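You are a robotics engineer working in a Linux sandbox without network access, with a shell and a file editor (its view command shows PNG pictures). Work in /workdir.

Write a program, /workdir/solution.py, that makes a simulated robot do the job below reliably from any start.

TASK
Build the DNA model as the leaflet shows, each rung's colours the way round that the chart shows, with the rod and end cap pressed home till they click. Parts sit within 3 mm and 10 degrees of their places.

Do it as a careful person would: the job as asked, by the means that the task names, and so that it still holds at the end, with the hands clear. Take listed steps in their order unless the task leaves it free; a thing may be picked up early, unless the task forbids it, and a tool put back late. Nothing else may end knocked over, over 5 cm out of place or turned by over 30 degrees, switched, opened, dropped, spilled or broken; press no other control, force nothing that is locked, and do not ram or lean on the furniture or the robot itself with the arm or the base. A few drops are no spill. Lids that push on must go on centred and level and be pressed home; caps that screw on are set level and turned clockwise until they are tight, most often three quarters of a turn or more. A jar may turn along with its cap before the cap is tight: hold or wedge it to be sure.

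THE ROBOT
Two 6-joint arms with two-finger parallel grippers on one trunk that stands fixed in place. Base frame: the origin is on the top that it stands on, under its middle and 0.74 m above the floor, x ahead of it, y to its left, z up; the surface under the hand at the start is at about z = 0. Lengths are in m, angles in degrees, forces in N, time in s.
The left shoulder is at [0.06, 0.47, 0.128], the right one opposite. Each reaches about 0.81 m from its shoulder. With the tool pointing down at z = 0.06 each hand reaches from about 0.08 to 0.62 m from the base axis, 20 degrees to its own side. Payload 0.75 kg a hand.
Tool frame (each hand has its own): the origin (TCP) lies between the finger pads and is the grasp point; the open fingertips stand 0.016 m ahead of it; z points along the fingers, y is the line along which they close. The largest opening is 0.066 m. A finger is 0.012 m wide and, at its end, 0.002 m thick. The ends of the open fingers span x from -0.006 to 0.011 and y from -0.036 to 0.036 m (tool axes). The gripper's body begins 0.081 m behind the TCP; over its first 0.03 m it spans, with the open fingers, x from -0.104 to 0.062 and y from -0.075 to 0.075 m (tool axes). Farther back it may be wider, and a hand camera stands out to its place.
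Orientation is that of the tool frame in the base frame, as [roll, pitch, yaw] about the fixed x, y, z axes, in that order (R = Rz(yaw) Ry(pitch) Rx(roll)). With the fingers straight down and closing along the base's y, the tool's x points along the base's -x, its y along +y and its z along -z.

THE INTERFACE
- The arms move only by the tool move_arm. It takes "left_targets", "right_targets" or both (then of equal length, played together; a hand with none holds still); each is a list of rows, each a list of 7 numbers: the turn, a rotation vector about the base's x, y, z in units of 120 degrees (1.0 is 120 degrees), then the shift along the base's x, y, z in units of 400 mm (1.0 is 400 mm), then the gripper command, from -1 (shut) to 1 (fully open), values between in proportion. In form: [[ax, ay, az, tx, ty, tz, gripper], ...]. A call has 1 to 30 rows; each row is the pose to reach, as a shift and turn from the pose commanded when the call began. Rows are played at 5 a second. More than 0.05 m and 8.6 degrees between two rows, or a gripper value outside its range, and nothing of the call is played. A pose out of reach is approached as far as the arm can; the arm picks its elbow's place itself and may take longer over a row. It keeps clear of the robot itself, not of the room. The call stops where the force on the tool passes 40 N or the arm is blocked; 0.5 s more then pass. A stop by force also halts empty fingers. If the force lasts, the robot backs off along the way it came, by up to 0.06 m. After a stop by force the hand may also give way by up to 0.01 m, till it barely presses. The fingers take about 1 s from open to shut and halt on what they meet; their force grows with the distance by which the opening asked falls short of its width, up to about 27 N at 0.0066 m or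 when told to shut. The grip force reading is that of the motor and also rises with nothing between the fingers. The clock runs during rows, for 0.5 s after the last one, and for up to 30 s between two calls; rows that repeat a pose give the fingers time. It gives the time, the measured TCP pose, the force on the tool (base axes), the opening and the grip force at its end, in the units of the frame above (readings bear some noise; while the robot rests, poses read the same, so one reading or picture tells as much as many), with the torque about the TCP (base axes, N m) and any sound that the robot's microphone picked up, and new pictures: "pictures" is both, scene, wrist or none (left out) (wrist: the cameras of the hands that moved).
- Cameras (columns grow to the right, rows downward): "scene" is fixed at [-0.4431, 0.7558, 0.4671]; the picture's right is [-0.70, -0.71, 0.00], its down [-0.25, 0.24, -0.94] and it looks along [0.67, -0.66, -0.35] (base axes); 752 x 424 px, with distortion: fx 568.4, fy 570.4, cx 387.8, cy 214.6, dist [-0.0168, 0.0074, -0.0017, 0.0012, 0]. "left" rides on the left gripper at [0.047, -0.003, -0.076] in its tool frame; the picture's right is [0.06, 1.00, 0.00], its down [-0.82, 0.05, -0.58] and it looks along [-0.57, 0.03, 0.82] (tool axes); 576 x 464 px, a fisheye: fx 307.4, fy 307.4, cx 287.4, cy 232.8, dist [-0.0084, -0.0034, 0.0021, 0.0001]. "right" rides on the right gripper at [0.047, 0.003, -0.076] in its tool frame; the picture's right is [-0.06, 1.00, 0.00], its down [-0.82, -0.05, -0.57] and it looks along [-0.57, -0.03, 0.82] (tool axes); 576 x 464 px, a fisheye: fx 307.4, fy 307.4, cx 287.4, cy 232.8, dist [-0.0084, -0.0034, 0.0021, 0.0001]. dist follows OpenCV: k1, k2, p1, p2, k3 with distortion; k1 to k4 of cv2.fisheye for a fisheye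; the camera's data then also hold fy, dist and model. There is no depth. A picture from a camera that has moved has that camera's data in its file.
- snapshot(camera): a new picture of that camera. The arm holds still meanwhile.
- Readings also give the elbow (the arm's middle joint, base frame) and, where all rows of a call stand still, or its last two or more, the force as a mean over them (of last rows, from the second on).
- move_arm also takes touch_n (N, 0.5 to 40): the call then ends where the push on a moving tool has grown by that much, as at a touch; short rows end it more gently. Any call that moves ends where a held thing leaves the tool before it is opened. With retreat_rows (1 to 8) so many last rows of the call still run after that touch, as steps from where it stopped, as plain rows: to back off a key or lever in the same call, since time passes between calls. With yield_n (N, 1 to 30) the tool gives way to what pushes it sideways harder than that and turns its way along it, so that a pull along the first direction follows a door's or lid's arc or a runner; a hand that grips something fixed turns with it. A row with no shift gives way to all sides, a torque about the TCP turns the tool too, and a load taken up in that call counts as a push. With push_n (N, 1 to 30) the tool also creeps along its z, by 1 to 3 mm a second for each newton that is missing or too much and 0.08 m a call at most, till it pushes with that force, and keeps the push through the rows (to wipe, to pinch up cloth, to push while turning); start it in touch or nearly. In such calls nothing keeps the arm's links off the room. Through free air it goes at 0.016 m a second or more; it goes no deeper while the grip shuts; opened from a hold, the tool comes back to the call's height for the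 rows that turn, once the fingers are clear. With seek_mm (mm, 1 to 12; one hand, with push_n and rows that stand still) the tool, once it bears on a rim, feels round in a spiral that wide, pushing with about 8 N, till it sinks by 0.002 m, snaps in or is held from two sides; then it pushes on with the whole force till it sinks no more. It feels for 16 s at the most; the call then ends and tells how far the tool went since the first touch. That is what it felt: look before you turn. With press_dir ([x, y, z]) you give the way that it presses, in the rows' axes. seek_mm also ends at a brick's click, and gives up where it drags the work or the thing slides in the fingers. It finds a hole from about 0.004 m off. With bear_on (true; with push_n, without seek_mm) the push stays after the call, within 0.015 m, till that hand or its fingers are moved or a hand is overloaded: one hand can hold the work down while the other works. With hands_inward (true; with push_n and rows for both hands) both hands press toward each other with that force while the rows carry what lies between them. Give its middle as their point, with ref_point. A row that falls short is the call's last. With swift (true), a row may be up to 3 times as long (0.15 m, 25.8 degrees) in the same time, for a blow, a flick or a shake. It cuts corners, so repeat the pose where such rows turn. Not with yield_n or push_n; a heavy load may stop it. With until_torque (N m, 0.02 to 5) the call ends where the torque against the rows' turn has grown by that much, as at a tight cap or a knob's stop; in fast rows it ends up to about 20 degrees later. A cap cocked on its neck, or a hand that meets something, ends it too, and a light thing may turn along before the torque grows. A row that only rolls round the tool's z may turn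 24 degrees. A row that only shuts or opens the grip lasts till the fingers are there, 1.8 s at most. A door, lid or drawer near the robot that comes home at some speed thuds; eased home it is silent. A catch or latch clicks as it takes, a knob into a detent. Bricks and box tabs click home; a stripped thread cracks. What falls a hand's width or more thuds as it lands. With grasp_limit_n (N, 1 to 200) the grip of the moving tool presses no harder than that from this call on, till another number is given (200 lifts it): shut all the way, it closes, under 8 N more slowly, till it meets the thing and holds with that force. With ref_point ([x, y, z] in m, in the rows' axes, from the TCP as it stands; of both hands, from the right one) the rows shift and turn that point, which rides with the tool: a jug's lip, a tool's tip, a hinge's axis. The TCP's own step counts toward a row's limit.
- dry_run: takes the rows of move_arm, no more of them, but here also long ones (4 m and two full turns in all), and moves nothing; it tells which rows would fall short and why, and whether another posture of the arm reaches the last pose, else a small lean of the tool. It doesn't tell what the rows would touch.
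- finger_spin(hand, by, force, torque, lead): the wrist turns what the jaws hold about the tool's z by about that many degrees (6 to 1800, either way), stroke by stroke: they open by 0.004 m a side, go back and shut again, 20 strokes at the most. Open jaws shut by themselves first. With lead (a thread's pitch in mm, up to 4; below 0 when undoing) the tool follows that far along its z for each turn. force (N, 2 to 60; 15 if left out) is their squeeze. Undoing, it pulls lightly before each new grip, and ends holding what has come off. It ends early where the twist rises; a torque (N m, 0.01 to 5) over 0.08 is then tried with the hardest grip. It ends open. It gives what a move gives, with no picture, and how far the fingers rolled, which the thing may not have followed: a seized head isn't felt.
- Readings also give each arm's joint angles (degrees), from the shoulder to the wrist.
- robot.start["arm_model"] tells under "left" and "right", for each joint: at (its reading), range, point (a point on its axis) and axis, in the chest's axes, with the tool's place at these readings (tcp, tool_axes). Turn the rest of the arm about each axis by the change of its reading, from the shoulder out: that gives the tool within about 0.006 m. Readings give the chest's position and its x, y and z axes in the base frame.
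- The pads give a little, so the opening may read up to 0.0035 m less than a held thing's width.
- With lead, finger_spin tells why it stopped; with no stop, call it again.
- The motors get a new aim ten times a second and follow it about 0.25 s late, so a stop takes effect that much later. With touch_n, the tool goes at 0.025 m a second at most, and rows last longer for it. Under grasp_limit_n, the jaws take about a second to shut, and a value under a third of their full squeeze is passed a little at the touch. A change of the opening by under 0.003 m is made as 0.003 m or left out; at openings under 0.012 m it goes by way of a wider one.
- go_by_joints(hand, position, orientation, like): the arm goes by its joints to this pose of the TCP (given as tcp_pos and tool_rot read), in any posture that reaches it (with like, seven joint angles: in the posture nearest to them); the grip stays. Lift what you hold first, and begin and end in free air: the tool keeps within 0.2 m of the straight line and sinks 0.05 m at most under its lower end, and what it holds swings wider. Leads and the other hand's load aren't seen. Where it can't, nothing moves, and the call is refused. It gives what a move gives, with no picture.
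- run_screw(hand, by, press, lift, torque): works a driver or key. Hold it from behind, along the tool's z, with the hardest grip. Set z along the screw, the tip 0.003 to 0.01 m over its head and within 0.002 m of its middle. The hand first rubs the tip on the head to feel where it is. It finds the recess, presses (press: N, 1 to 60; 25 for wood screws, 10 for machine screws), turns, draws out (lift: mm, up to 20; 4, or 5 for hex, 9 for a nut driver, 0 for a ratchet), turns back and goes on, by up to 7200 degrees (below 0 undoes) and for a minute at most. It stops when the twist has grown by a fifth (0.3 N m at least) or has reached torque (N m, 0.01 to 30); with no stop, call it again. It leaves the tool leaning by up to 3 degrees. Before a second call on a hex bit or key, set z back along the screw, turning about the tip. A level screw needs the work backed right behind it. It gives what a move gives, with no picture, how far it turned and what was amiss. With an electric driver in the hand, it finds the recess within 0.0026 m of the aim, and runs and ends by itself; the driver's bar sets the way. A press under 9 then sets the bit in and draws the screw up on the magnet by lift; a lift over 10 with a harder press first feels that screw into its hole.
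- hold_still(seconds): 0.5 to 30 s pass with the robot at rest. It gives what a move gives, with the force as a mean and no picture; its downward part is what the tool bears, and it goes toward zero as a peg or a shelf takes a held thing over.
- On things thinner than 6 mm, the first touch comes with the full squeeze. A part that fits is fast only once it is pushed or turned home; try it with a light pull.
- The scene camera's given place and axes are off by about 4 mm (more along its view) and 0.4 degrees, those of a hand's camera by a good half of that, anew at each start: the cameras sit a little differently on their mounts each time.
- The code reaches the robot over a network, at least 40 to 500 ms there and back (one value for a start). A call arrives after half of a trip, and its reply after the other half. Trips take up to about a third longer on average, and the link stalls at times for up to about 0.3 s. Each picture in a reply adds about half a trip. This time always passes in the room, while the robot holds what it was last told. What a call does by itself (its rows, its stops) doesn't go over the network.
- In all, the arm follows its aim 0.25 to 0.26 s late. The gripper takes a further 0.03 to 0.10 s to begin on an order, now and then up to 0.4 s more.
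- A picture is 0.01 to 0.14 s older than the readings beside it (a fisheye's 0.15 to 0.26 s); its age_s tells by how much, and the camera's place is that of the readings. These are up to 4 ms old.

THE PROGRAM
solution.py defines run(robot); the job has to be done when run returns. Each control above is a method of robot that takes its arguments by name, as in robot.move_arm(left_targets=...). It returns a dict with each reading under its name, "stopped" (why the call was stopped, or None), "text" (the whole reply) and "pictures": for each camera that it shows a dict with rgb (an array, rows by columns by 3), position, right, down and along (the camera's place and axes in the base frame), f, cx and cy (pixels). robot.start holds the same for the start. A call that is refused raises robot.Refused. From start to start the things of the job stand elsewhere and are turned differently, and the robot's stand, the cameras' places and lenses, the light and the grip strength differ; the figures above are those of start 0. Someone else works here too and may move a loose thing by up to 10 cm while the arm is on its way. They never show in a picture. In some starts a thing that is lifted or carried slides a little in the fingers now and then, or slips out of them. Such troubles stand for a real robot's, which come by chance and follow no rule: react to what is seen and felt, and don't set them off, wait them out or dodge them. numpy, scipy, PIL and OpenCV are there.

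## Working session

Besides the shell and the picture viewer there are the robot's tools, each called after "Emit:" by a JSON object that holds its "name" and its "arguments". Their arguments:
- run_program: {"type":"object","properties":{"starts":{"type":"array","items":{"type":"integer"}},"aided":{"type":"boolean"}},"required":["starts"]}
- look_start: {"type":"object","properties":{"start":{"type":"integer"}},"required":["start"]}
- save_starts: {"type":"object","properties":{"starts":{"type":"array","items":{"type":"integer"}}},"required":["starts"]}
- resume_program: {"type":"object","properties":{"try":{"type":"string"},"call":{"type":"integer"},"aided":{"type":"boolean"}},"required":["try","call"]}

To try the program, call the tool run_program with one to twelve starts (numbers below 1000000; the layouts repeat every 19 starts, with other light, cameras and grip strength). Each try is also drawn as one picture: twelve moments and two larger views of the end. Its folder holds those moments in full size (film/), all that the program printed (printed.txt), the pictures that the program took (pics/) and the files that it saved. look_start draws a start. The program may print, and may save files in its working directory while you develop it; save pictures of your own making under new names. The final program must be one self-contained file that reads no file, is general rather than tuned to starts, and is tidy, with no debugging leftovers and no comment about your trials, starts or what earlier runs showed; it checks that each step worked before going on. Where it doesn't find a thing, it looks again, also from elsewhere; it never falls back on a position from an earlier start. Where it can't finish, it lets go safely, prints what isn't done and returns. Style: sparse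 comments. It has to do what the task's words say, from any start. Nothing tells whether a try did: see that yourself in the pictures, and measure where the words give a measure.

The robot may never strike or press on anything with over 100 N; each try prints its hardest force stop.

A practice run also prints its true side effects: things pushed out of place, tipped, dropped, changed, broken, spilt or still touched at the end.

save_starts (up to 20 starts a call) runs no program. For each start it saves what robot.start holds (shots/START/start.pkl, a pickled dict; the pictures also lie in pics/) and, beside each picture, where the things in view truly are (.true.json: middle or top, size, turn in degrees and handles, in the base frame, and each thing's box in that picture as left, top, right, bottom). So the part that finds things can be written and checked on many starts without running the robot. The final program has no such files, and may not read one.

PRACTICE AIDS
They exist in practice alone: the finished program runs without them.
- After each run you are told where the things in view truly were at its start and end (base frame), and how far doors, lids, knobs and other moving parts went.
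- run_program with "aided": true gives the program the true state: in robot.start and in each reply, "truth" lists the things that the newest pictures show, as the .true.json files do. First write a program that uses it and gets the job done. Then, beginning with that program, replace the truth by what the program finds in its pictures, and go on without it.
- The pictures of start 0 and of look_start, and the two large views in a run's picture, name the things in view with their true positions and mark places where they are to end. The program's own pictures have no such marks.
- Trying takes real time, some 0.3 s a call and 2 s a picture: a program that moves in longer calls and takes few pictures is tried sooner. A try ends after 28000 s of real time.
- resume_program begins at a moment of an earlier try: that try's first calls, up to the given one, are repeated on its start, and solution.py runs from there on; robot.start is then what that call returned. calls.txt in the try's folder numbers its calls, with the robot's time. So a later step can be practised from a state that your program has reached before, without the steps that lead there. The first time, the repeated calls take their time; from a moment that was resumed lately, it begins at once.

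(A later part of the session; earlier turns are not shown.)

```bash
cd /workdir; wc -l src/*.py; ls dev runs | head -120; cat dev/mk.sh dev/build.sh
```

```text
  183 src/a_geom.py
  156 src/b_parts.py
  314 src/c_vision.py
  141 src/d_calib.py
  160 src/e_room.py
  157 src/f_arm.py
  239 src/g_plan.py
  374 src/h_task.py
 1724 total
dev:
arm1.py
ba0.py
ba1.py
base0.py
build.sh
cam.py
exp1.py
exp2.py
kfit.py
kin.py
lay.py
mk.sh
ov.py
probe.py
probe2.py
probe3.py
probe_drop.py
probe_turn.py
q.py
rec.py
shares.py
sol.py
st.py
sub.py
t_aim.py
t_cal.py
t_dyn.py
t_dyn2.py
t_dyn3.py
t_fall.py
t_plan.py
t_plate.py
t_shape.py
t_spot.py
t_teeth.py
t_top.py
tail.py
util.py
vis.py

runs:
002_start1
003_start1
004_start1
005_start1
006_start0
006_start15
006_start18
006_start3
006_start4
006_start8
007_start1
007_start13
007_start15
007_start18
007_start2
007_start5
007_start8
007_start9
008_start2
009_start2
010_start2
011_start2
012_start2
013_start1
013_start13
013_start5
013_start8
014_start8
015_start6
015_start7
015_start8
016_start10
016_start11
016_start12
016_start6
016_start7
016_start8
017_start6
018_start6
019_start6
020_start6
021_start17
022_start0
022_start3
022_start4
022_start9
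023_start4
024_start4
025_start14
025_start16
025_start18
025_start3
026_start20
026_start21
026_start24
026_start25
026_start26
026_start30
026_start31
026_start32
027_start19
027_start22
027_start23
027_start27
027_start28
027_start29
027_start33
027_start34
027_start35
027_start36
027_start37
028_start1
028_start6
#!/bin/bash
# usage: mk.sh STOP [RESUME_FILE] ; builds the development solution
cd /workdir; dev/build.sh
{ cat dev/sol.py dev/tail.py; [ -f dev/extra.py ] && cat dev/extra.py; echo "STOP, RESUME, STATES = ${1:-99}, '${2:+/workdir/runs/$2}', True"; } > solution.py
python -c "import ast;ast.parse(open('/workdir/solution.py').read())"
#!/bin/bash
cd /workdir; cat src/[a-z]_*.py > dev/sol.py
```

```bash
cd /workdir; cat src/g_plan.py src/h_task.py
```

```text
# ---------------------------------------------------------------- grips and ways

def surface(*corners):
    axes = [np.linspace(a, b, (b - a) // 13 + 2) for a, b in zip(corners[:3], corners[3:])]
    P = np.stack(np.meshgrid(*axes), -1).reshape(-1, 3)
    return P[((P == P.min(0)) | (P == P.max(0))).any(1)] * MM


PALM = np.vstack([surface(40, -12, -90, 62, 12, -69), surface(-35, -75, -111, 35, 75, -81),
                  surface(-108, -25, -140, -30, 25, -81), surface(-35, -35, -240, 35, 35, -111)])
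BLADE = np.array([(2.6 + a * np.interp(z, (-56, -34, 16), (31, 23, 5.3)), b * np.interp(z, (-34, 16), (20, 2)), z)
                  for z in np.linspace(16, -81, 11) for a in (-1, 0, 1) for b in (0, 1)]) * MM
PINCH = np.array([2.6, 0, 9]) * MM
BACK = shift(z=-60 * MM)

# How many turns of a part are alike.
SYMMETRY = dict(red=1, yellow=1, spacer=2, cap=24, plate=2, rod=24)


class Grip:
    """The tool's pose on a part, the width between the fingers, and how much speaks against it."""

    def __init__(self, heading, pitch, point, width, cost, play=22):
        self.T = hand(heading * DEG, pitch * DEG, np.array(point) * MM) @ shift(*-PINCH)
        self.width, self.gape, self.cost = width * MM, (width + play) * MM, cost * DEG
        self.name = (heading, pitch, point) #dbg

    def fits(self, opening):
        return abs(opening + MM - self.width) < min(3.5 * MM, .55 * self.width)


def hub_grips(pitches, headings):
    return [Grip(h, pitch, (0, 0, 12.5), 28, cost) for pitch in pitches for h, cost in headings]


# At a pitch of 48 degrees the camera just clears the rod, and the palm just clears the table.
ALONG_BAR = [(end + s * a, cost) for end in (0, 180) for s in (1, -1) for a, cost in ((4, 0), (11, 1), (17, 5), (24, 14))]
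ALL_ROUND = [(a, 0) for a in range(0, 180, 12)]
FITTING = dict(red=hub_grips([48], ALONG_BAR), yellow=hub_grips([48], ALONG_BAR), spacer=hub_grips([48], ALL_ROUND),
               cap=[Grip(0, pitch, (0, 0, 15), 24, (90 - pitch) / 5) for pitch in (90, 75, 65, 55, 47)],
               rod=[Grip(0, pitch, (0, 0, z), 10, (44 - pitch) / 2) for pitch, z in ((44, 42), (38, 65), (30, 90))],
               plate=[Grip(0, pitch, (x, 0, 24), 3, abs(90 - pitch) / 10 + abs(x) / 8)
                      for pitch in (125, 117, 112, 107, 99, 90, 75, 60, 48) for x in (0, -12, 12, -22, 22)])
# A rung that lies close along an arm's base can only be taken by a bead.
RUNG_GRIPS = hub_grips([90, 75, 60, 48], ALONG_BAR) + [
    Grip(a - s * 90, pitch, (s * 47.5, s * 16.5, 17), 14, 25) for s in (1, -1) for a in (-20, 0, 20) for pitch in (52, 68)]
CARRYING = dict(FITTING, red=RUNG_GRIPS, yellow=RUNG_GRIPS, spacer=hub_grips([90, 70, 50], ALL_ROUND[::2]))
# A fallen part is taken aslant, so that the hand can swing over to the other side.
ASLANT = [pitch + a for pitch in (45, 135, 225, 315) for a in (-6, 6)]
BY_THE_END = [Grip(90 - s * 90, pitch, (s * 27, 0, 5), 17.6, 0, 38) for s in (1, -1) for pitch in (224, 228)]
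TURNING = dict(red=BY_THE_END, yellow=BY_THE_END, cap=[Grip(0, pitch, (0, 0, 10), 24, 0) for pitch in ASLANT],
               spacer=[Grip(a, pitch, (0, 0, 8), 28, 0) for pitch in ASLANT for a in range(0, 180, 15)])


def raised(T, height):
    return shift(z=height) @ T


def body(side, q, width, cargo=np.zeros((0, 3))):
    """Points of a hand, its forearm and what it carries."""
    places, _, T = chain(side, q)
    finger = BLADE + (0, width / 2, 0)
    forearm = np.linspace(places[2], places[3], 16)[:, None] + 30 * MM * CIRCLE[::4] - (0, 0, 30 * MM)
    return np.vstack([move(T, np.vstack([PALM, finger, finger * (1, -1, 1), cargo])), *forearm])


def points_of(kind):
    return outline(SHAPES[kind], np.ones(3))[0]


class Space:
    """The room that is free above the table, with a tight and a wide margin."""

    def __init__(self, room, skip=()):
        self.tight, self.wide = room.heights(4 * MM, skip), room.heights(16 * MM, skip)

    @staticmethod
    def gap(heights, P):
        return (P[:, 2] - heights[cell(P)]).min()

    def ease(self, arm, T, width, rise):
        """Room left in the joints to work at a pose, to back off from it and to lift; below 0 where it can't be."""
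        poses = [T @ BACK, T] + [raised(T, z) for z in np.linspace(0, rise, int(rise / .09) + 2)[1:]]
        qs, room = [], 15 * DEG
        for P in poses:
            qs.append(ik(arm.side, P))
            room = min(room, arm.leeway(qs[-1]))
            if room < 0 or T[1, 3] * SIDES[arm.side] < -.22:
                return -1
        if np.abs(np.diff(qs, axis=0)).max() > 50 * DEG:
            return -1
        P = body(arm.side, qs[1], width)
        if min(self.gap(self.tight, P - T[:3, 2] * back) for back in (0, .012, .025, .04, .06)) < 2.5 * MM:
            return -1
        return room if self.gap(self.wide, P) > 0 else room / 2

    def options(self, arms, kind, T, grips, rise=50 * MM):
        """For each arm and grip: its ease, the part's pose and the joint angles, in each of the part's like turns."""
        found = {}
        for a in np.arange(SYMMETRY[kind]) * 2 * np.pi / SYMMETRY[kind]:
            for arm in arms:
                for grip in grips:
                    tool = T @ turn(a) @ grip.T
                    ease = self.ease(arm, tool, grip.gape, rise)
                    if ease > 0:
                        q = ik(arm.side, tool)
                        ease -= 12 * DEG * sum(np.exp(-(span(q, other) / .06) ** 2) for other in arm.shunned)
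                        found.setdefault((arm, grip), []).append((ease, T @ turn(a), q))
        return found

    def route(self, arm, goal):
        """A clear way: up from the start, through the joints and down to the goal. Gives its stations."""
        cargo = move(arm.hold, points_of(arm.held.kind)) if arm.held else np.zeros((0, 3))
        here, there, dice = arm.q, ik(arm.side, goal), np.random.default_rng(0)

        def free(q):
            P = body(arm.side, q, max(arm.width, arm.opening), cargo)
            return self.gap(heights, P) > margin and arm.clearance(q) > margin - 7 * MM

        def above(T):
            qs = [ik(arm.side, T)]
            for z in np.arange(.02, .33, .02):
                q = ik(arm.side, raised(T, z))
                if arm.leeway(q) < -2 * DEG or np.abs(q - qs[-1]).max() > 25 * DEG:
                    break
                qs.append(q)
            return [q for q in qs if free(q)]

        def clear(a, b):
            return all(map(free, np.linspace(a, b, int(span(a, b) / .01) + 3)[1:-1]))

        for heights, margin in ((self.wide, 15 * MM), (self.wide, 5 * MM), (self.tight, 5 * MM)):
            starts, ends = above(arm.T), above(goal)
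            ways = [[a, b] for a in starts for b in ends]
            for k in dice.integers(len(ways), size=400) if ways else ():
                via = np.mean(ways[k], 0) + dice.normal((0, -20, 0, 0, 0, 0), 20) * DEG
                if arm.leeway(via) > 0 and free(via):
                    ways.append([ways[k][0], via, ways[k][1]])
            for way in sorted(ways, key=lambda way: sum(map(span, [here] + way, way + [there])) + .1 * len(way)):
                if all(map(clear, way, way[1:])):
                    return way
            print('   no way with margin', margin, len(starts), len(ends)) #dbg
        raise Trouble('no clear way')

    def usable(self, arm, poses):
        """Those poses that can be taken, in their order, but the cramped ones last."""
        def room(T):
            q = ik(arm.side, T)
            return min(arm.leeway(q) / (5 * DEG), self.gap(self.tight, body(arm.side, q, arm.opening)) / .01, 1)

        return sorted((T for T in poses if room(T) > -.4), key=lambda T: -room(T))


def join(picks, ends):
    """The best pair of a way to take a part and a way to set it down: merit, arm, grip and the part's two poses."""
    pairs = [(min(a, b) + .1 * (a + b) - grip.cost - 3 * DEG * norm(qa - qb), arm, grip, A, B)
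             for (arm, grip), firsts in picks.items() for a, A, qa in firsts for b, B, qb in ends.get((arm, grip), ())]
    return max(pairs, key=lambda pair: pair[0], default=None)


def lay_bys(room, space, part, rest, holds, headings):
    """Poses of a part on clear spots of the table, the nearest first, with the arm and grip that they face."""
    clear = cv2.erode(np.uint8(room.table & (space.wide == 0)), disc(16 * MM))[::8, ::8]
    spots, points = GRID[::8, ::8][clear > 0], points_of(part.kind)
    for spot in spots[np.argsort(norm(spots - part.p) + .5 * np.abs(spots[:, 1]))]:
        for arm, grip in holds:
            radial = np.arctan2(*(spot - shoulder(arm.side))[1::-1]) - np.arctan2(*(rest @ grip.T)[1::-1, 2])
            for heading in headings:
                S = pose(rz(radial + heading * DEG), spot) @ rest
                under = cell(move(S, points))
                if not space.wide[under].any() and room.table[under].all():
                    yield arm, grip, S


def relay(room, space, part, picks, ends):
    """The best way to lay a part down so that it can be taken again as one of the ends needs."""
    wanted = sorted(ends, key=lambda key: key[1].cost - max(end[0] for end in ends[key]))
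    wanted = [key for arm in {key[0] for key in ends} for key in [k for k in wanted if k[0] is arm][:2]]
    best = None
    for arm, grip, S in lay_bys(room, space, part, UPRIGHT, wanted, (0, 25, -25, 50, -50)) if picks else ():
        again = join(space.options([arm], part.kind, S, [grip]), ends)
        if not again or best and again[0] <= best[0]:
            continue
        downs = {}
        for carrier, hold in picks:
            downs.update(space.options([carrier], part.kind, S, [hold]))
        first = join(picks, downs)
        if first and (not best or min(first[0], again[0]) > best[0]):
            best = (min(first[0], again[0]), *first[1:])
            if best[0] > 7 * DEG:
                break
    return best


def set_down(room, space, part, picks):
    """A way to lay a part down as nearly upright as it can be."""
    for rest in [LYING] if part.kind == 'rod' else [UPRIGHT] + (LEANING if part.kind in PAIRS else [LYING]):
        holds = [key for key in picks if (rest @ key[1].T)[2, 2] < (.2 if part.kind in PAIRS else -.55)]
        holds.sort(key=lambda key: -max(pick[0] for pick in picks[key]))
        ways = (join(picks, space.options([arm], part.kind, S, [grip]))
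                for arm, grip, S in lay_bys(room, space, part, rest, holds[:3], range(0, 360, 45)))
        best = max(islice(filter(None, ways), 30), key=lambda way: way[0], default=None)
        if best:
            return best


def plan(room, arms, kind, place, rise):
    """The next move towards a place: part, arm, grip, the part's poses before and after, and if it is the last."""
    skip = [t for t in room.model if t.kind == 'rod'] + [arm.held for arm in arms]
    ends = Space(room, skip).options(arms, kind, place, FITTING[kind], rise)
    if not ends:
        raise Trouble('its place is out of reach')
    holder = next((arm for arm in arms if arm.held), None)
    parts = [holder.held] if holder else sorted(room.of(kind), key=lambda part: norm(part.p - place[:3, 3]))
    spaces, moves = {part: Space(room, [part]) for part in parts}, []

    def picks(part, grips):
        if holder:
            return {(holder, holder.pinch): [(15 * DEG, part.T, holder.q)]}
        return spaces[part].options(arms, kind, part.T, grips)

    upright = [part for part in parts if holder or tilt(part.T) < 50 * DEG]
    for part in upright:
        way = join(picks(part, {grip: 0 for _, grip in ends}), ends)
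        moves += [(way[0] + 5 * DEG, part, *way[1:], True)] if way else []
    for part in upright if kind in LOOSE else ():
        if any(move[0] > 5 * DEG for move in moves):
            break
        way = relay(room, spaces[part], part, picks(part, CARRYING[kind]), ends)
        moves += [(way[0], part, *way[1:], False)] if way else []
    for part in parts if kind in LOOSE and not moves else ():
        way = set_down(room, spaces[part], part, picks(part, TURNING[kind]))
        moves += [(way[0], part, *way[1:], False)] if way else []
    if not moves:
        raise Trouble('there is no way to take it' if parts else 'it is not in sight')
    print('  plan', kind, 'ends', round(max(e[0] for v in ends.values() for e in v) / DEG), 'merit', round(max(m[0] for m in moves) / DEG)) #dbg
    return max(moves, key=lambda move: move[0])[1:]


# ---------------------------------------------------------------- the job

# Places of the left tool for looking round: x, y, z, heading, pitch, camera up. The right one's are mirrored.
PARK = (.3, .42, .32, 0, 90, False)
SURVEY = [(.4, .42, .32, 0, 90, False), (.4, .2, .31, 0, 90, False), (.26, .16, .31, 0, 95, False),
          (.24, .42, .32, 0, 95, False), (.17, .25, .31, -20, 100, False), (.27, .07, .29, -70, 70, False),
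          (.3, .04, .29, -100, 50, True), (.3, .04, .16, -100, 50, True), (.27, .06, .16, -25, 55, True),
          (.27, .06, .29, -25, 50, True)]
HOMEWARD = (.27, .12, .3, 0, 90, False)

STEPS = ([(kind, ON_FOOT[kind]) for kind in ('plate', 'rod', 'spacer')]
         + [(kind, turn(a * DEG) @ shift(z=FIRST_RUNG + k * RISE)) for k, (kind, a) in enumerate(CHART)]
         + [('cap', ON_FOOT['cap'])])

# How far a part may shift (mm) and turn (degrees) in the fingers.
IN_HAND = dict(red=(4, 1, 4, 1, 8, 4), yellow=(4, 1, 4, 1, 8, 4), spacer=(4, 1, 4, .5, 1, 1), cap=(4, 1, 4, .5, 1, 1),
               plate=(2, .2, 2, .2, 4, .2), rod=(2, 1, .5, 2, 8, 1))
ON_ROD = np.r_[1 * MM, 1 * MM, 4 * MM, 2 * DEG, 2 * DEG, 10 * DEG]
IN_SLOT = np.r_[2 * MM, 1 * MM, 4 * MM, 4 * DEG, 6 * DEG, 1 * DEG]
GUESSES = [np.zeros(3)] * 2 + [CIRCLE[6 * k % 16] * (1.2 + .15 * k) * MM for k in range(14)]
FINGERTIP = np.array([-2.7, 0, 16]) * MM
HOVER, STIR = 26 * MM, (1.5, 2.5, 3.5)


def station(arm, x, y, z, heading, pitch, camera_up):
    s = SIDES[arm.side]
    return hand(heading * s * DEG, pitch * DEG, (x, y * s, z), camera_up)


def mouth(kind, seat):
    """How far above its seat a part first meets the model, and how far above that it is clear of it."""
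    return dict(plate=21 * MM, rod=30 * MM).get(kind, ROD_TOP) - seat[2, 3], HOVER + 18 * MM * (kind == 'rod')


class Job:
    def __init__(self, robot):
        self.robot, self.arms, self.room = robot, [Arm(robot, side) for side in SIDES], Room()
        self.lean, self.searches, self.unpressed = np.zeros(3), 0, False
        self.aim = self.seat = self.placed = None

    @property
    def foot(self):
        return self.room.model[0]

    def survey(self):
        room, views = self.room, []
        for arm in self.arms:
            inward = .2 * (shoulder(arm.side) - arm.T[:3, 3])
            arm.glide(shift(*inward[:2], .32 - arm.T[2, 3]) @ arm.T, 30 * MM)
        for arm in self.arms:
            arm.swing(ik(arm.side, station(arm, *PARK)))
        for arm in self.arms:
            for place in SURVEY + [HOMEWARD, PARK]:
                arm.swing(ik(arm.side, station(arm, *place)))
                views += [arm.look()] if place in SURVEY else []
            find_mount(views[-len(SURVEY):][:5])
        room.things = calibrate_roughly(views)
        room.find_ground(views)
        for arm in self.arms:
            arm.wall = room.wall
        room.things = [t for t in room.things if room.table[cell(t.p)]]
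        for kind in ('foot', 'holder'):
            room.locate(kind, views)
        calibrate_finely(views, room.things)
        for view in views:
            view.prepare()
            room.update(view)

    def search(self):
        """Looks over the table again with the empty hands, each time from other places."""
        room, views = self.room, []
        self.searches += 1
        aside = shift(*CIRCLE[5 * self.searches % 16] * .03 + (0, 0, .02))
        for arm in (arm for arm in self.arms if not arm.held):
            arm.width = OPEN
            for T in Space(room).usable(arm, [aside @ station(arm, *place) for place in SURVEY[:6]]):
                self.travel(arm, T)
                views.append(arm.look())
        room.locate('foot', views)
        if len(room.model) < 3:
            room.locate('holder', views)
        for view in views:
            room.update(view)
        print('  SEARCH', sorted((t.kind, *t.p[:2].round(2).tolist()) for t in room.of(*LOOSE))) #dbg

    def park(self, arm):
        place = station(arm, *PARK)
        if arm.held:
            place = max((pose(rz(a) @ arm.T[:3, :3], place[:3, 3]) for a in np.arange(0, 360, 15) * DEG),
                        key=lambda T: min(arm.leeway(ik(arm.side, T)), .2) - .1 * span(ik(arm.side, T), arm.q))
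        if norm((arm.T - place)[:3, 3]) > .03:
            self.follow(arm, place)

    def travel(self, arm, goal):
        for other in self.arms:
            if other is not arm:
                self.park(other)
        self.follow(arm, goal)

    def follow(self, arm, goal):
        way = Space(self.room, [arm.held]).route(arm, goal)
        if span(arm.q, way[0]) > 1 * MM:
            arm.glide(fk(arm.side, way[0]), 25 * MM)
        for q in way[1:]:
            arm.swing(q)
        if span(way[-1], ik(arm.side, goal)) > 1 * MM:
            arm.glide(goal, 25 * MM)

    def inspect(self, arm, part, grip):
        """Looks at a part from close by. Tells whether it lies as the plan assumed."""
        room, assumed = self.room, part.T
        arm.width = OPEN
        self.travel(arm, part.T @ grip.T @ BACK)
        view = arm.look()
        room.update(view)
        if part not in room.things:
            return False
        if not room.confirm(view, part):
            raise Trouble('it is not where it was')
        if part.kind == 'spacer' and tilt(part.T) < 50 * DEG and not find_teeth(view, part, room.things):
            raise Trouble('its teeth do not show')
        far, turned = apart(assumed, part.T)
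        return far < 15 * MM and turned < 8 * DEG

    @staticmethod
    def close_on(arm, part, grip):
        tool = part.T @ grip.T
        arm.width, arm.pinch = grip.gape, grip
        for _ in range(3):
            free = arm.creep(tool, tool[:3, 2], (16, 9, 4, 0))
            if not free or apart(arm.T, tool)[0] < 2.5 * MM:
                break
        if free:
            arm.grip(0)
        print('   opening', arm.opening, (untwist(inv(grip.T) @ inv(part.T) @ arm.T) / np.r_[[MM] * 3, [DEG] * 3]).round(1)) #dbg
        if not grip.fits(arm.opening):
            arm.let_go()
            arm.glide(tool @ BACK)
            raise Trouble('the grip missed')
        x, _, z, _, pivot, _ = untwist(inv(arm.T) @ tool)
        part.T = arm.T @ twist((x, 0, z, 0, pivot, 0)) @ inv(grip.T)
        arm.take(part)

    def pick(self, arm, part, grip):
        self.close_on(arm, part, grip)
        if part in self.room.stored:
            self.room.stored.remove(part)
            arm.glide(raised(arm.T, 45 * MM), 5 * MM)

    def lay(self, arm, place):
        part, tool = arm.held, place @ inv(arm.hold)
        self.travel(arm, raised(tool, 30 * MM))
        arm.creep(tool, DOWN, (14, 6, 0))
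        arm.let_go()
        if tilt(place) < 60 * DEG:
            part.T = pose(rz(yaw(part.T)), part.p * (1, 1, 0))
        arm.glide(arm.T @ BACK)

    def tool_at(self, arm, seat, height):
        """The tool's pose with its part at some height over the seat, following the rod's lean."""
        return shift(*self.lean * (seat[2, 3] + height) / ROD_TOP) @ raised(self.foot.T @ seat, height) @ inv(arm.hold)

    def see_model(self, view):
        put(self.room.model, pose(rz(yaw(self.foot.T)), self.foot.p * (1, 1, 0)))
        return self.room.refit(view, self.room.model, STANDING)

    def take_aim(self, arm, over):
        """Looks from behind and beside a pose over the model, and finds the foot or the rod's top. Gives the view."""
        room, back, aside = self.room, -unit(over[:3, 0] * (1, 1, 0)), over[:3, 1]
        if aside @ (self.foot.p - over[:3, 3]) < -.02:
            aside = -aside
        poses = [shift(*b * back + a * aside) @ over for b in (.04, .018) for a in (.028, -.028)]
        for T in Space(room, [arm.held]).usable(arm, poses)[:2]:
            self.travel(arm, T)
            view = arm.look()
            lean = find_top(view, self.foot.p + (0, 0, ROD_TOP), [arm.held] if arm.held else []) if len(room.model) > 2 else None
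            self.lean = np.zeros(3) if lean is None else lean
            if lean is not None or self.see_model(view):
                return view
        raise Trouble('the model is not where it was')

    def see_hold(self, arm, view):
        """Finds the part in the fingers. Tells whether it is still held well enough to be fitted."""
        part = arm.held
        frame = pose(part.T[:3, :3] @ rz(np.arctan2(*arm.pinch.T[1::-1, 1]) - np.pi / 2), move(arm.T, PINCH))
        spread = np.repeat((MM, DEG), 3) * IN_HAND[part.kind]
        seen = self.room.refit(view, [part], spread, reaches=(12, 8, 5, 3, 2), frame=frame)
        arm.take(part)
        slid = untwist(inv(arm.hold @ arm.pinch.T @ shift(*PINCH)) @ shift(*PINCH))
        print('   HOLD', part.kind, seen, (slid / np.r_[[MM] * 3, [DEG] * 3]).round(1)) #dbg
        return part.kind not in LOOSE or seen and norm(slid[:3]) < 5.5 * MM and abs(slid[4]) < 8 * DEG

    @staticmethod
    def sink(arm, target, slack, radii):
        """Lowers a part to a pose, stirring it in ever wider circles if it catches. Tells whether it got there."""
        arm.glide(target, 2.5 * MM, free=False)
        for radius in radii:
            if (arm.T - target)[2, 3] > slack:
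                print('   stir', radius, ((arm.T - target)[:3, 3] / MM).round(1)) #dbg
                arm.play([ik(arm.side, shift(*p) @ target) for p in CIRCLE * radius * MM], free=False)
        print('   SINK', arm.held.kind, ((arm.T - target)[:3, 3] / MM).round(1)) #dbg
        return (arm.T - target)[2, 3] < slack

    def enter(self, arm, seat):
        """Sets a part on its opening, and lifts it off again to try anew, till it sinks in."""
        kind = arm.held.kind
        (top, hover), depth = mouth(kind, seat), (9 if kind in LOOSE else 6) * MM
        for guess in GUESSES:
            if not self.see_hold(arm, self.take_aim(arm, self.tool_at(arm, seat, top + hover))):
                arm.pinch = copy(arm.pinch)
                return False
            rim = shift(*guess) @ self.tool_at(arm, seat, top)
            free = arm.creep(rim, DOWN, [left for left in (hover / MM - 3, 30, 21, 12, 7, 3.5) if left < hover / MM - 2])
            if free and self.sink(arm, raised(rim, -depth), depth / 2, () if kind in LOOSE else STIR) or arm.clicked:
                return True
            early = (arm.T - rim)[2, 3]
            if kind not in LOOSE and early > 3 * MM:
                print('   EARLY', early) #dbg
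                arm.hold = arm.hold @ shift(z=-early)
            arm.glide(raised(arm.T, hover + 5 * MM), 8 * MM)
        raise Trouble('it does not go in')

    def lower(self, arm, seat):
        """Brings a part down to its seat, and presses it home if it is one that clicks."""
        kind, height = arm.held.kind, (arm.held.T - self.foot.T @ seat)[2, 3]
        for left in np.linspace(height, 8 * MM, int(height / .07) + 2)[1:] if height > 14 * MM else ():
            if arm.glide(self.tool_at(arm, seat, left), 6 * MM)[2] < -12 * MM:
                return
        self.sink(arm, self.tool_at(arm, seat, -2 * MM), 4 * MM, STIR if kind == 'plate' else ())
        if kind in CLICKING and not arm.clicked:
            arm.press(PINCH, 24, (10 if kind == 'rod' else 3) * MM)

    def release(self, arm, seat):
        self.placed = arm, arm.held, seat
        with suppress(Trouble):
            self.lower(arm, seat)
        arm.let_go()
        arm.glide(arm.T @ BACK)

    def see_seat(self, view, part, due):
        """Finds a part that has been let go on the model. Tells whether it is there."""
        others, trials = [t for t in self.room.things if t is not part], []
        for a in (0, 12, -12, 24, -24, 36, -36, 54, -54, 72, -72, 90, -90) if part.kind in PAIRS else (0,):
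            part.T = due @ turn(a * DEG)
            share, _ = fit([view], [part], others, IN_SLOT if part.kind == 'plate' else ON_ROD)
            trials.append((view.mismatch(others + [part], due[:3, 3], .06), part.T))
            show(view, part, share, _, due) #dbg
            if share > .6:
                break
        mismatch, part.T = min(trials, key=lambda trial: trial[0])
        print('   THERE', part.kind, round(mismatch, 3), round(view.mismatch(others, due[:3, 3], .06), 3)) #dbg
        return mismatch < view.mismatch(others, due[:3, 3], .06)

    def verify(self, arm, part, seat):
        """Accepts the part that was let go on the model if it is in its seat, and else takes it again."""
        room, stand = self.room, self.foot.T @ seat @ arm.pinch.T @ BACK
        if apart(arm.T, stand)[0] > .03:
            self.travel(arm, stand)
        view = arm.look()
        if not self.see_model(view):
            raise Trouble('the model is not where it was')
        due = self.foot.T @ seat
        if not self.see_seat(view, part, due) and not (part.kind in CLICKING and arm.clicked):
            self.placed = None
            room.forget(part, True)
            raise Trouble('it is not on the model')
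        if part.kind == 'spacer':
            find_teeth(view, part, room.things)
        off = untwist(inv(due) @ part.T)
        print('   CHECK', part.kind, (off / np.r_[[MM] * 3, [DEG] * 3]).round(1), arm.clicked) #dbg
        if part.kind in CLICKING or abs(off[2]) < 2.4 * MM and np.abs(off[4:]).max() < 8 * DEG:
            part.T, self.placed = due, None
            self.unpressed = part.kind in CLICKING and not arm.clicked
            room.model.append(part)
            return
        self.close_on(arm, part, arm.pinch)
        if part.kind != 'plate':
            with suppress(Trouble):
                arm.glide(raised(arm.T, 3 * MM))
                arm.glide(self.tool_at(arm, seat, 7 * MM))
        self.release(arm, seat)

    def push_home(self, part):
        """Presses on a part's top with the shut fingers till it clicks."""
        space, top = Space(self.room), move(part.T, (0, 0, part.shape[-1][1][2]))
        ways = [(arm, hand(heading * DEG, pitch * DEG, top) @ shift(*-FINGERTIP))
                for arm in self.arms for heading in range(0, 360, 15) for pitch in (85, 70, 55)]
        arm, T = max(ways, key=lambda way: space.ease(way[0], raised(way[1], 5 * MM), 0, HOVER) - way[1][2, 2] * 5 * DEG)
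        arm.width, arm.clicked = 0, False
        for _ in range(3):
            if part.kind == 'rod':
                self.take_aim(arm, raised(T, HOVER))
            else:
                self.travel(arm, raised(T, HOVER))
            arm.creep(shift(*self.lean) @ T, DOWN, (HOVER / MM - 3, 13, 8, 4, 1))
            arm.press(FINGERTIP, 33, 9 * MM)
            arm.glide(raised(arm.T, HOVER + 5 * MM), 8 * MM)
            if arm.clicked:
                self.unpressed = False
                return
        raise Trouble('it does not click')

    def advance(self, kind, seat):
        """Makes the next move towards a step."""
        if not self.room.model:
            raise Trouble('the foot is not in sight')
        if self.unpressed:
            return self.push_home(self.room.model[-1])
        if self.placed:
            return self.verify(*self.placed)
        part, arm, grip, part.T, place, last = plan(self.room, self.arms, kind, self.foot.T @ seat, sum(mouth(kind, seat)))
        print('  move', kind, arm.side, grip.name, part.p.round(3), place[:3, 3].round(3), last) #dbg
        if not arm.held:
            self.aim = arm, part.T @ grip.T
            if not self.inspect(arm, part, grip):
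                return
            self.pick(arm, part, grip)
        self.aim = arm, place @ grip.T
        if not last:
            return self.lay(arm, place)
        self.seat, arm.clicked = pose(rz(yaw(inv(self.foot.T) @ place)), seat[:3, 3]), False
        if self.enter(arm, self.seat):
            self.release(arm, self.seat)

    def recover(self):
        """After a failed move: shuns its posture, feels what the hands still hold, and looks round."""
        if self.aim:
            arm, T = self.aim
            arm.shunned.append(ik(arm.side, T))
        self.aim, reply = None, self.robot.hold_still(seconds=1)
        for arm in self.arms:
            arm.note(reply)
            if arm.held and not arm.pinch.fits(arm.opening):
                print('  LOST', arm.held.kind, arm.held.p.round(3), arm.opening) #dbg
                part, arm.held = arm.held, None
                if self.seat is not None and norm(part.p[:2] - (self.foot.T @ self.seat)[:2, 3]) < 15 * MM:
                    self.placed, part.T = (arm, part, self.seat), self.foot.T @ self.seat
                else:
                    self.room.forget(part, True)
        self.search()

    def step(self, kind, seat):
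        count, trouble, self.seat = max(len(self.room.model), 1), None, None
        for _ in range(24):
            try:
                if trouble:
                    self.recover()
                trouble = None
                self.advance(kind, seat)
            except Trouble as error:
                trouble = error
                print('  TROUBLE', kind, error) #dbg
                note_trouble(kind, error) #dbg
            if len(self.room.model) > count and not self.unpressed:
                for arm in self.arms:
                    arm.shunned = []
                return
        raise trouble or Trouble('it does not stay in place')

    def build(self):
        if not self.room.model: #dbg
            self.survey()
        for kind, seat in STEPS[max(len(self.room.model) - 1, 0):]:
            checkpoint(self) #dbg
            self.step(kind, seat)
        for arm in self.arms:
            self.park(arm)
        checkpoint(self) #dbg


def run(robot):
    Job(robot).build()
```

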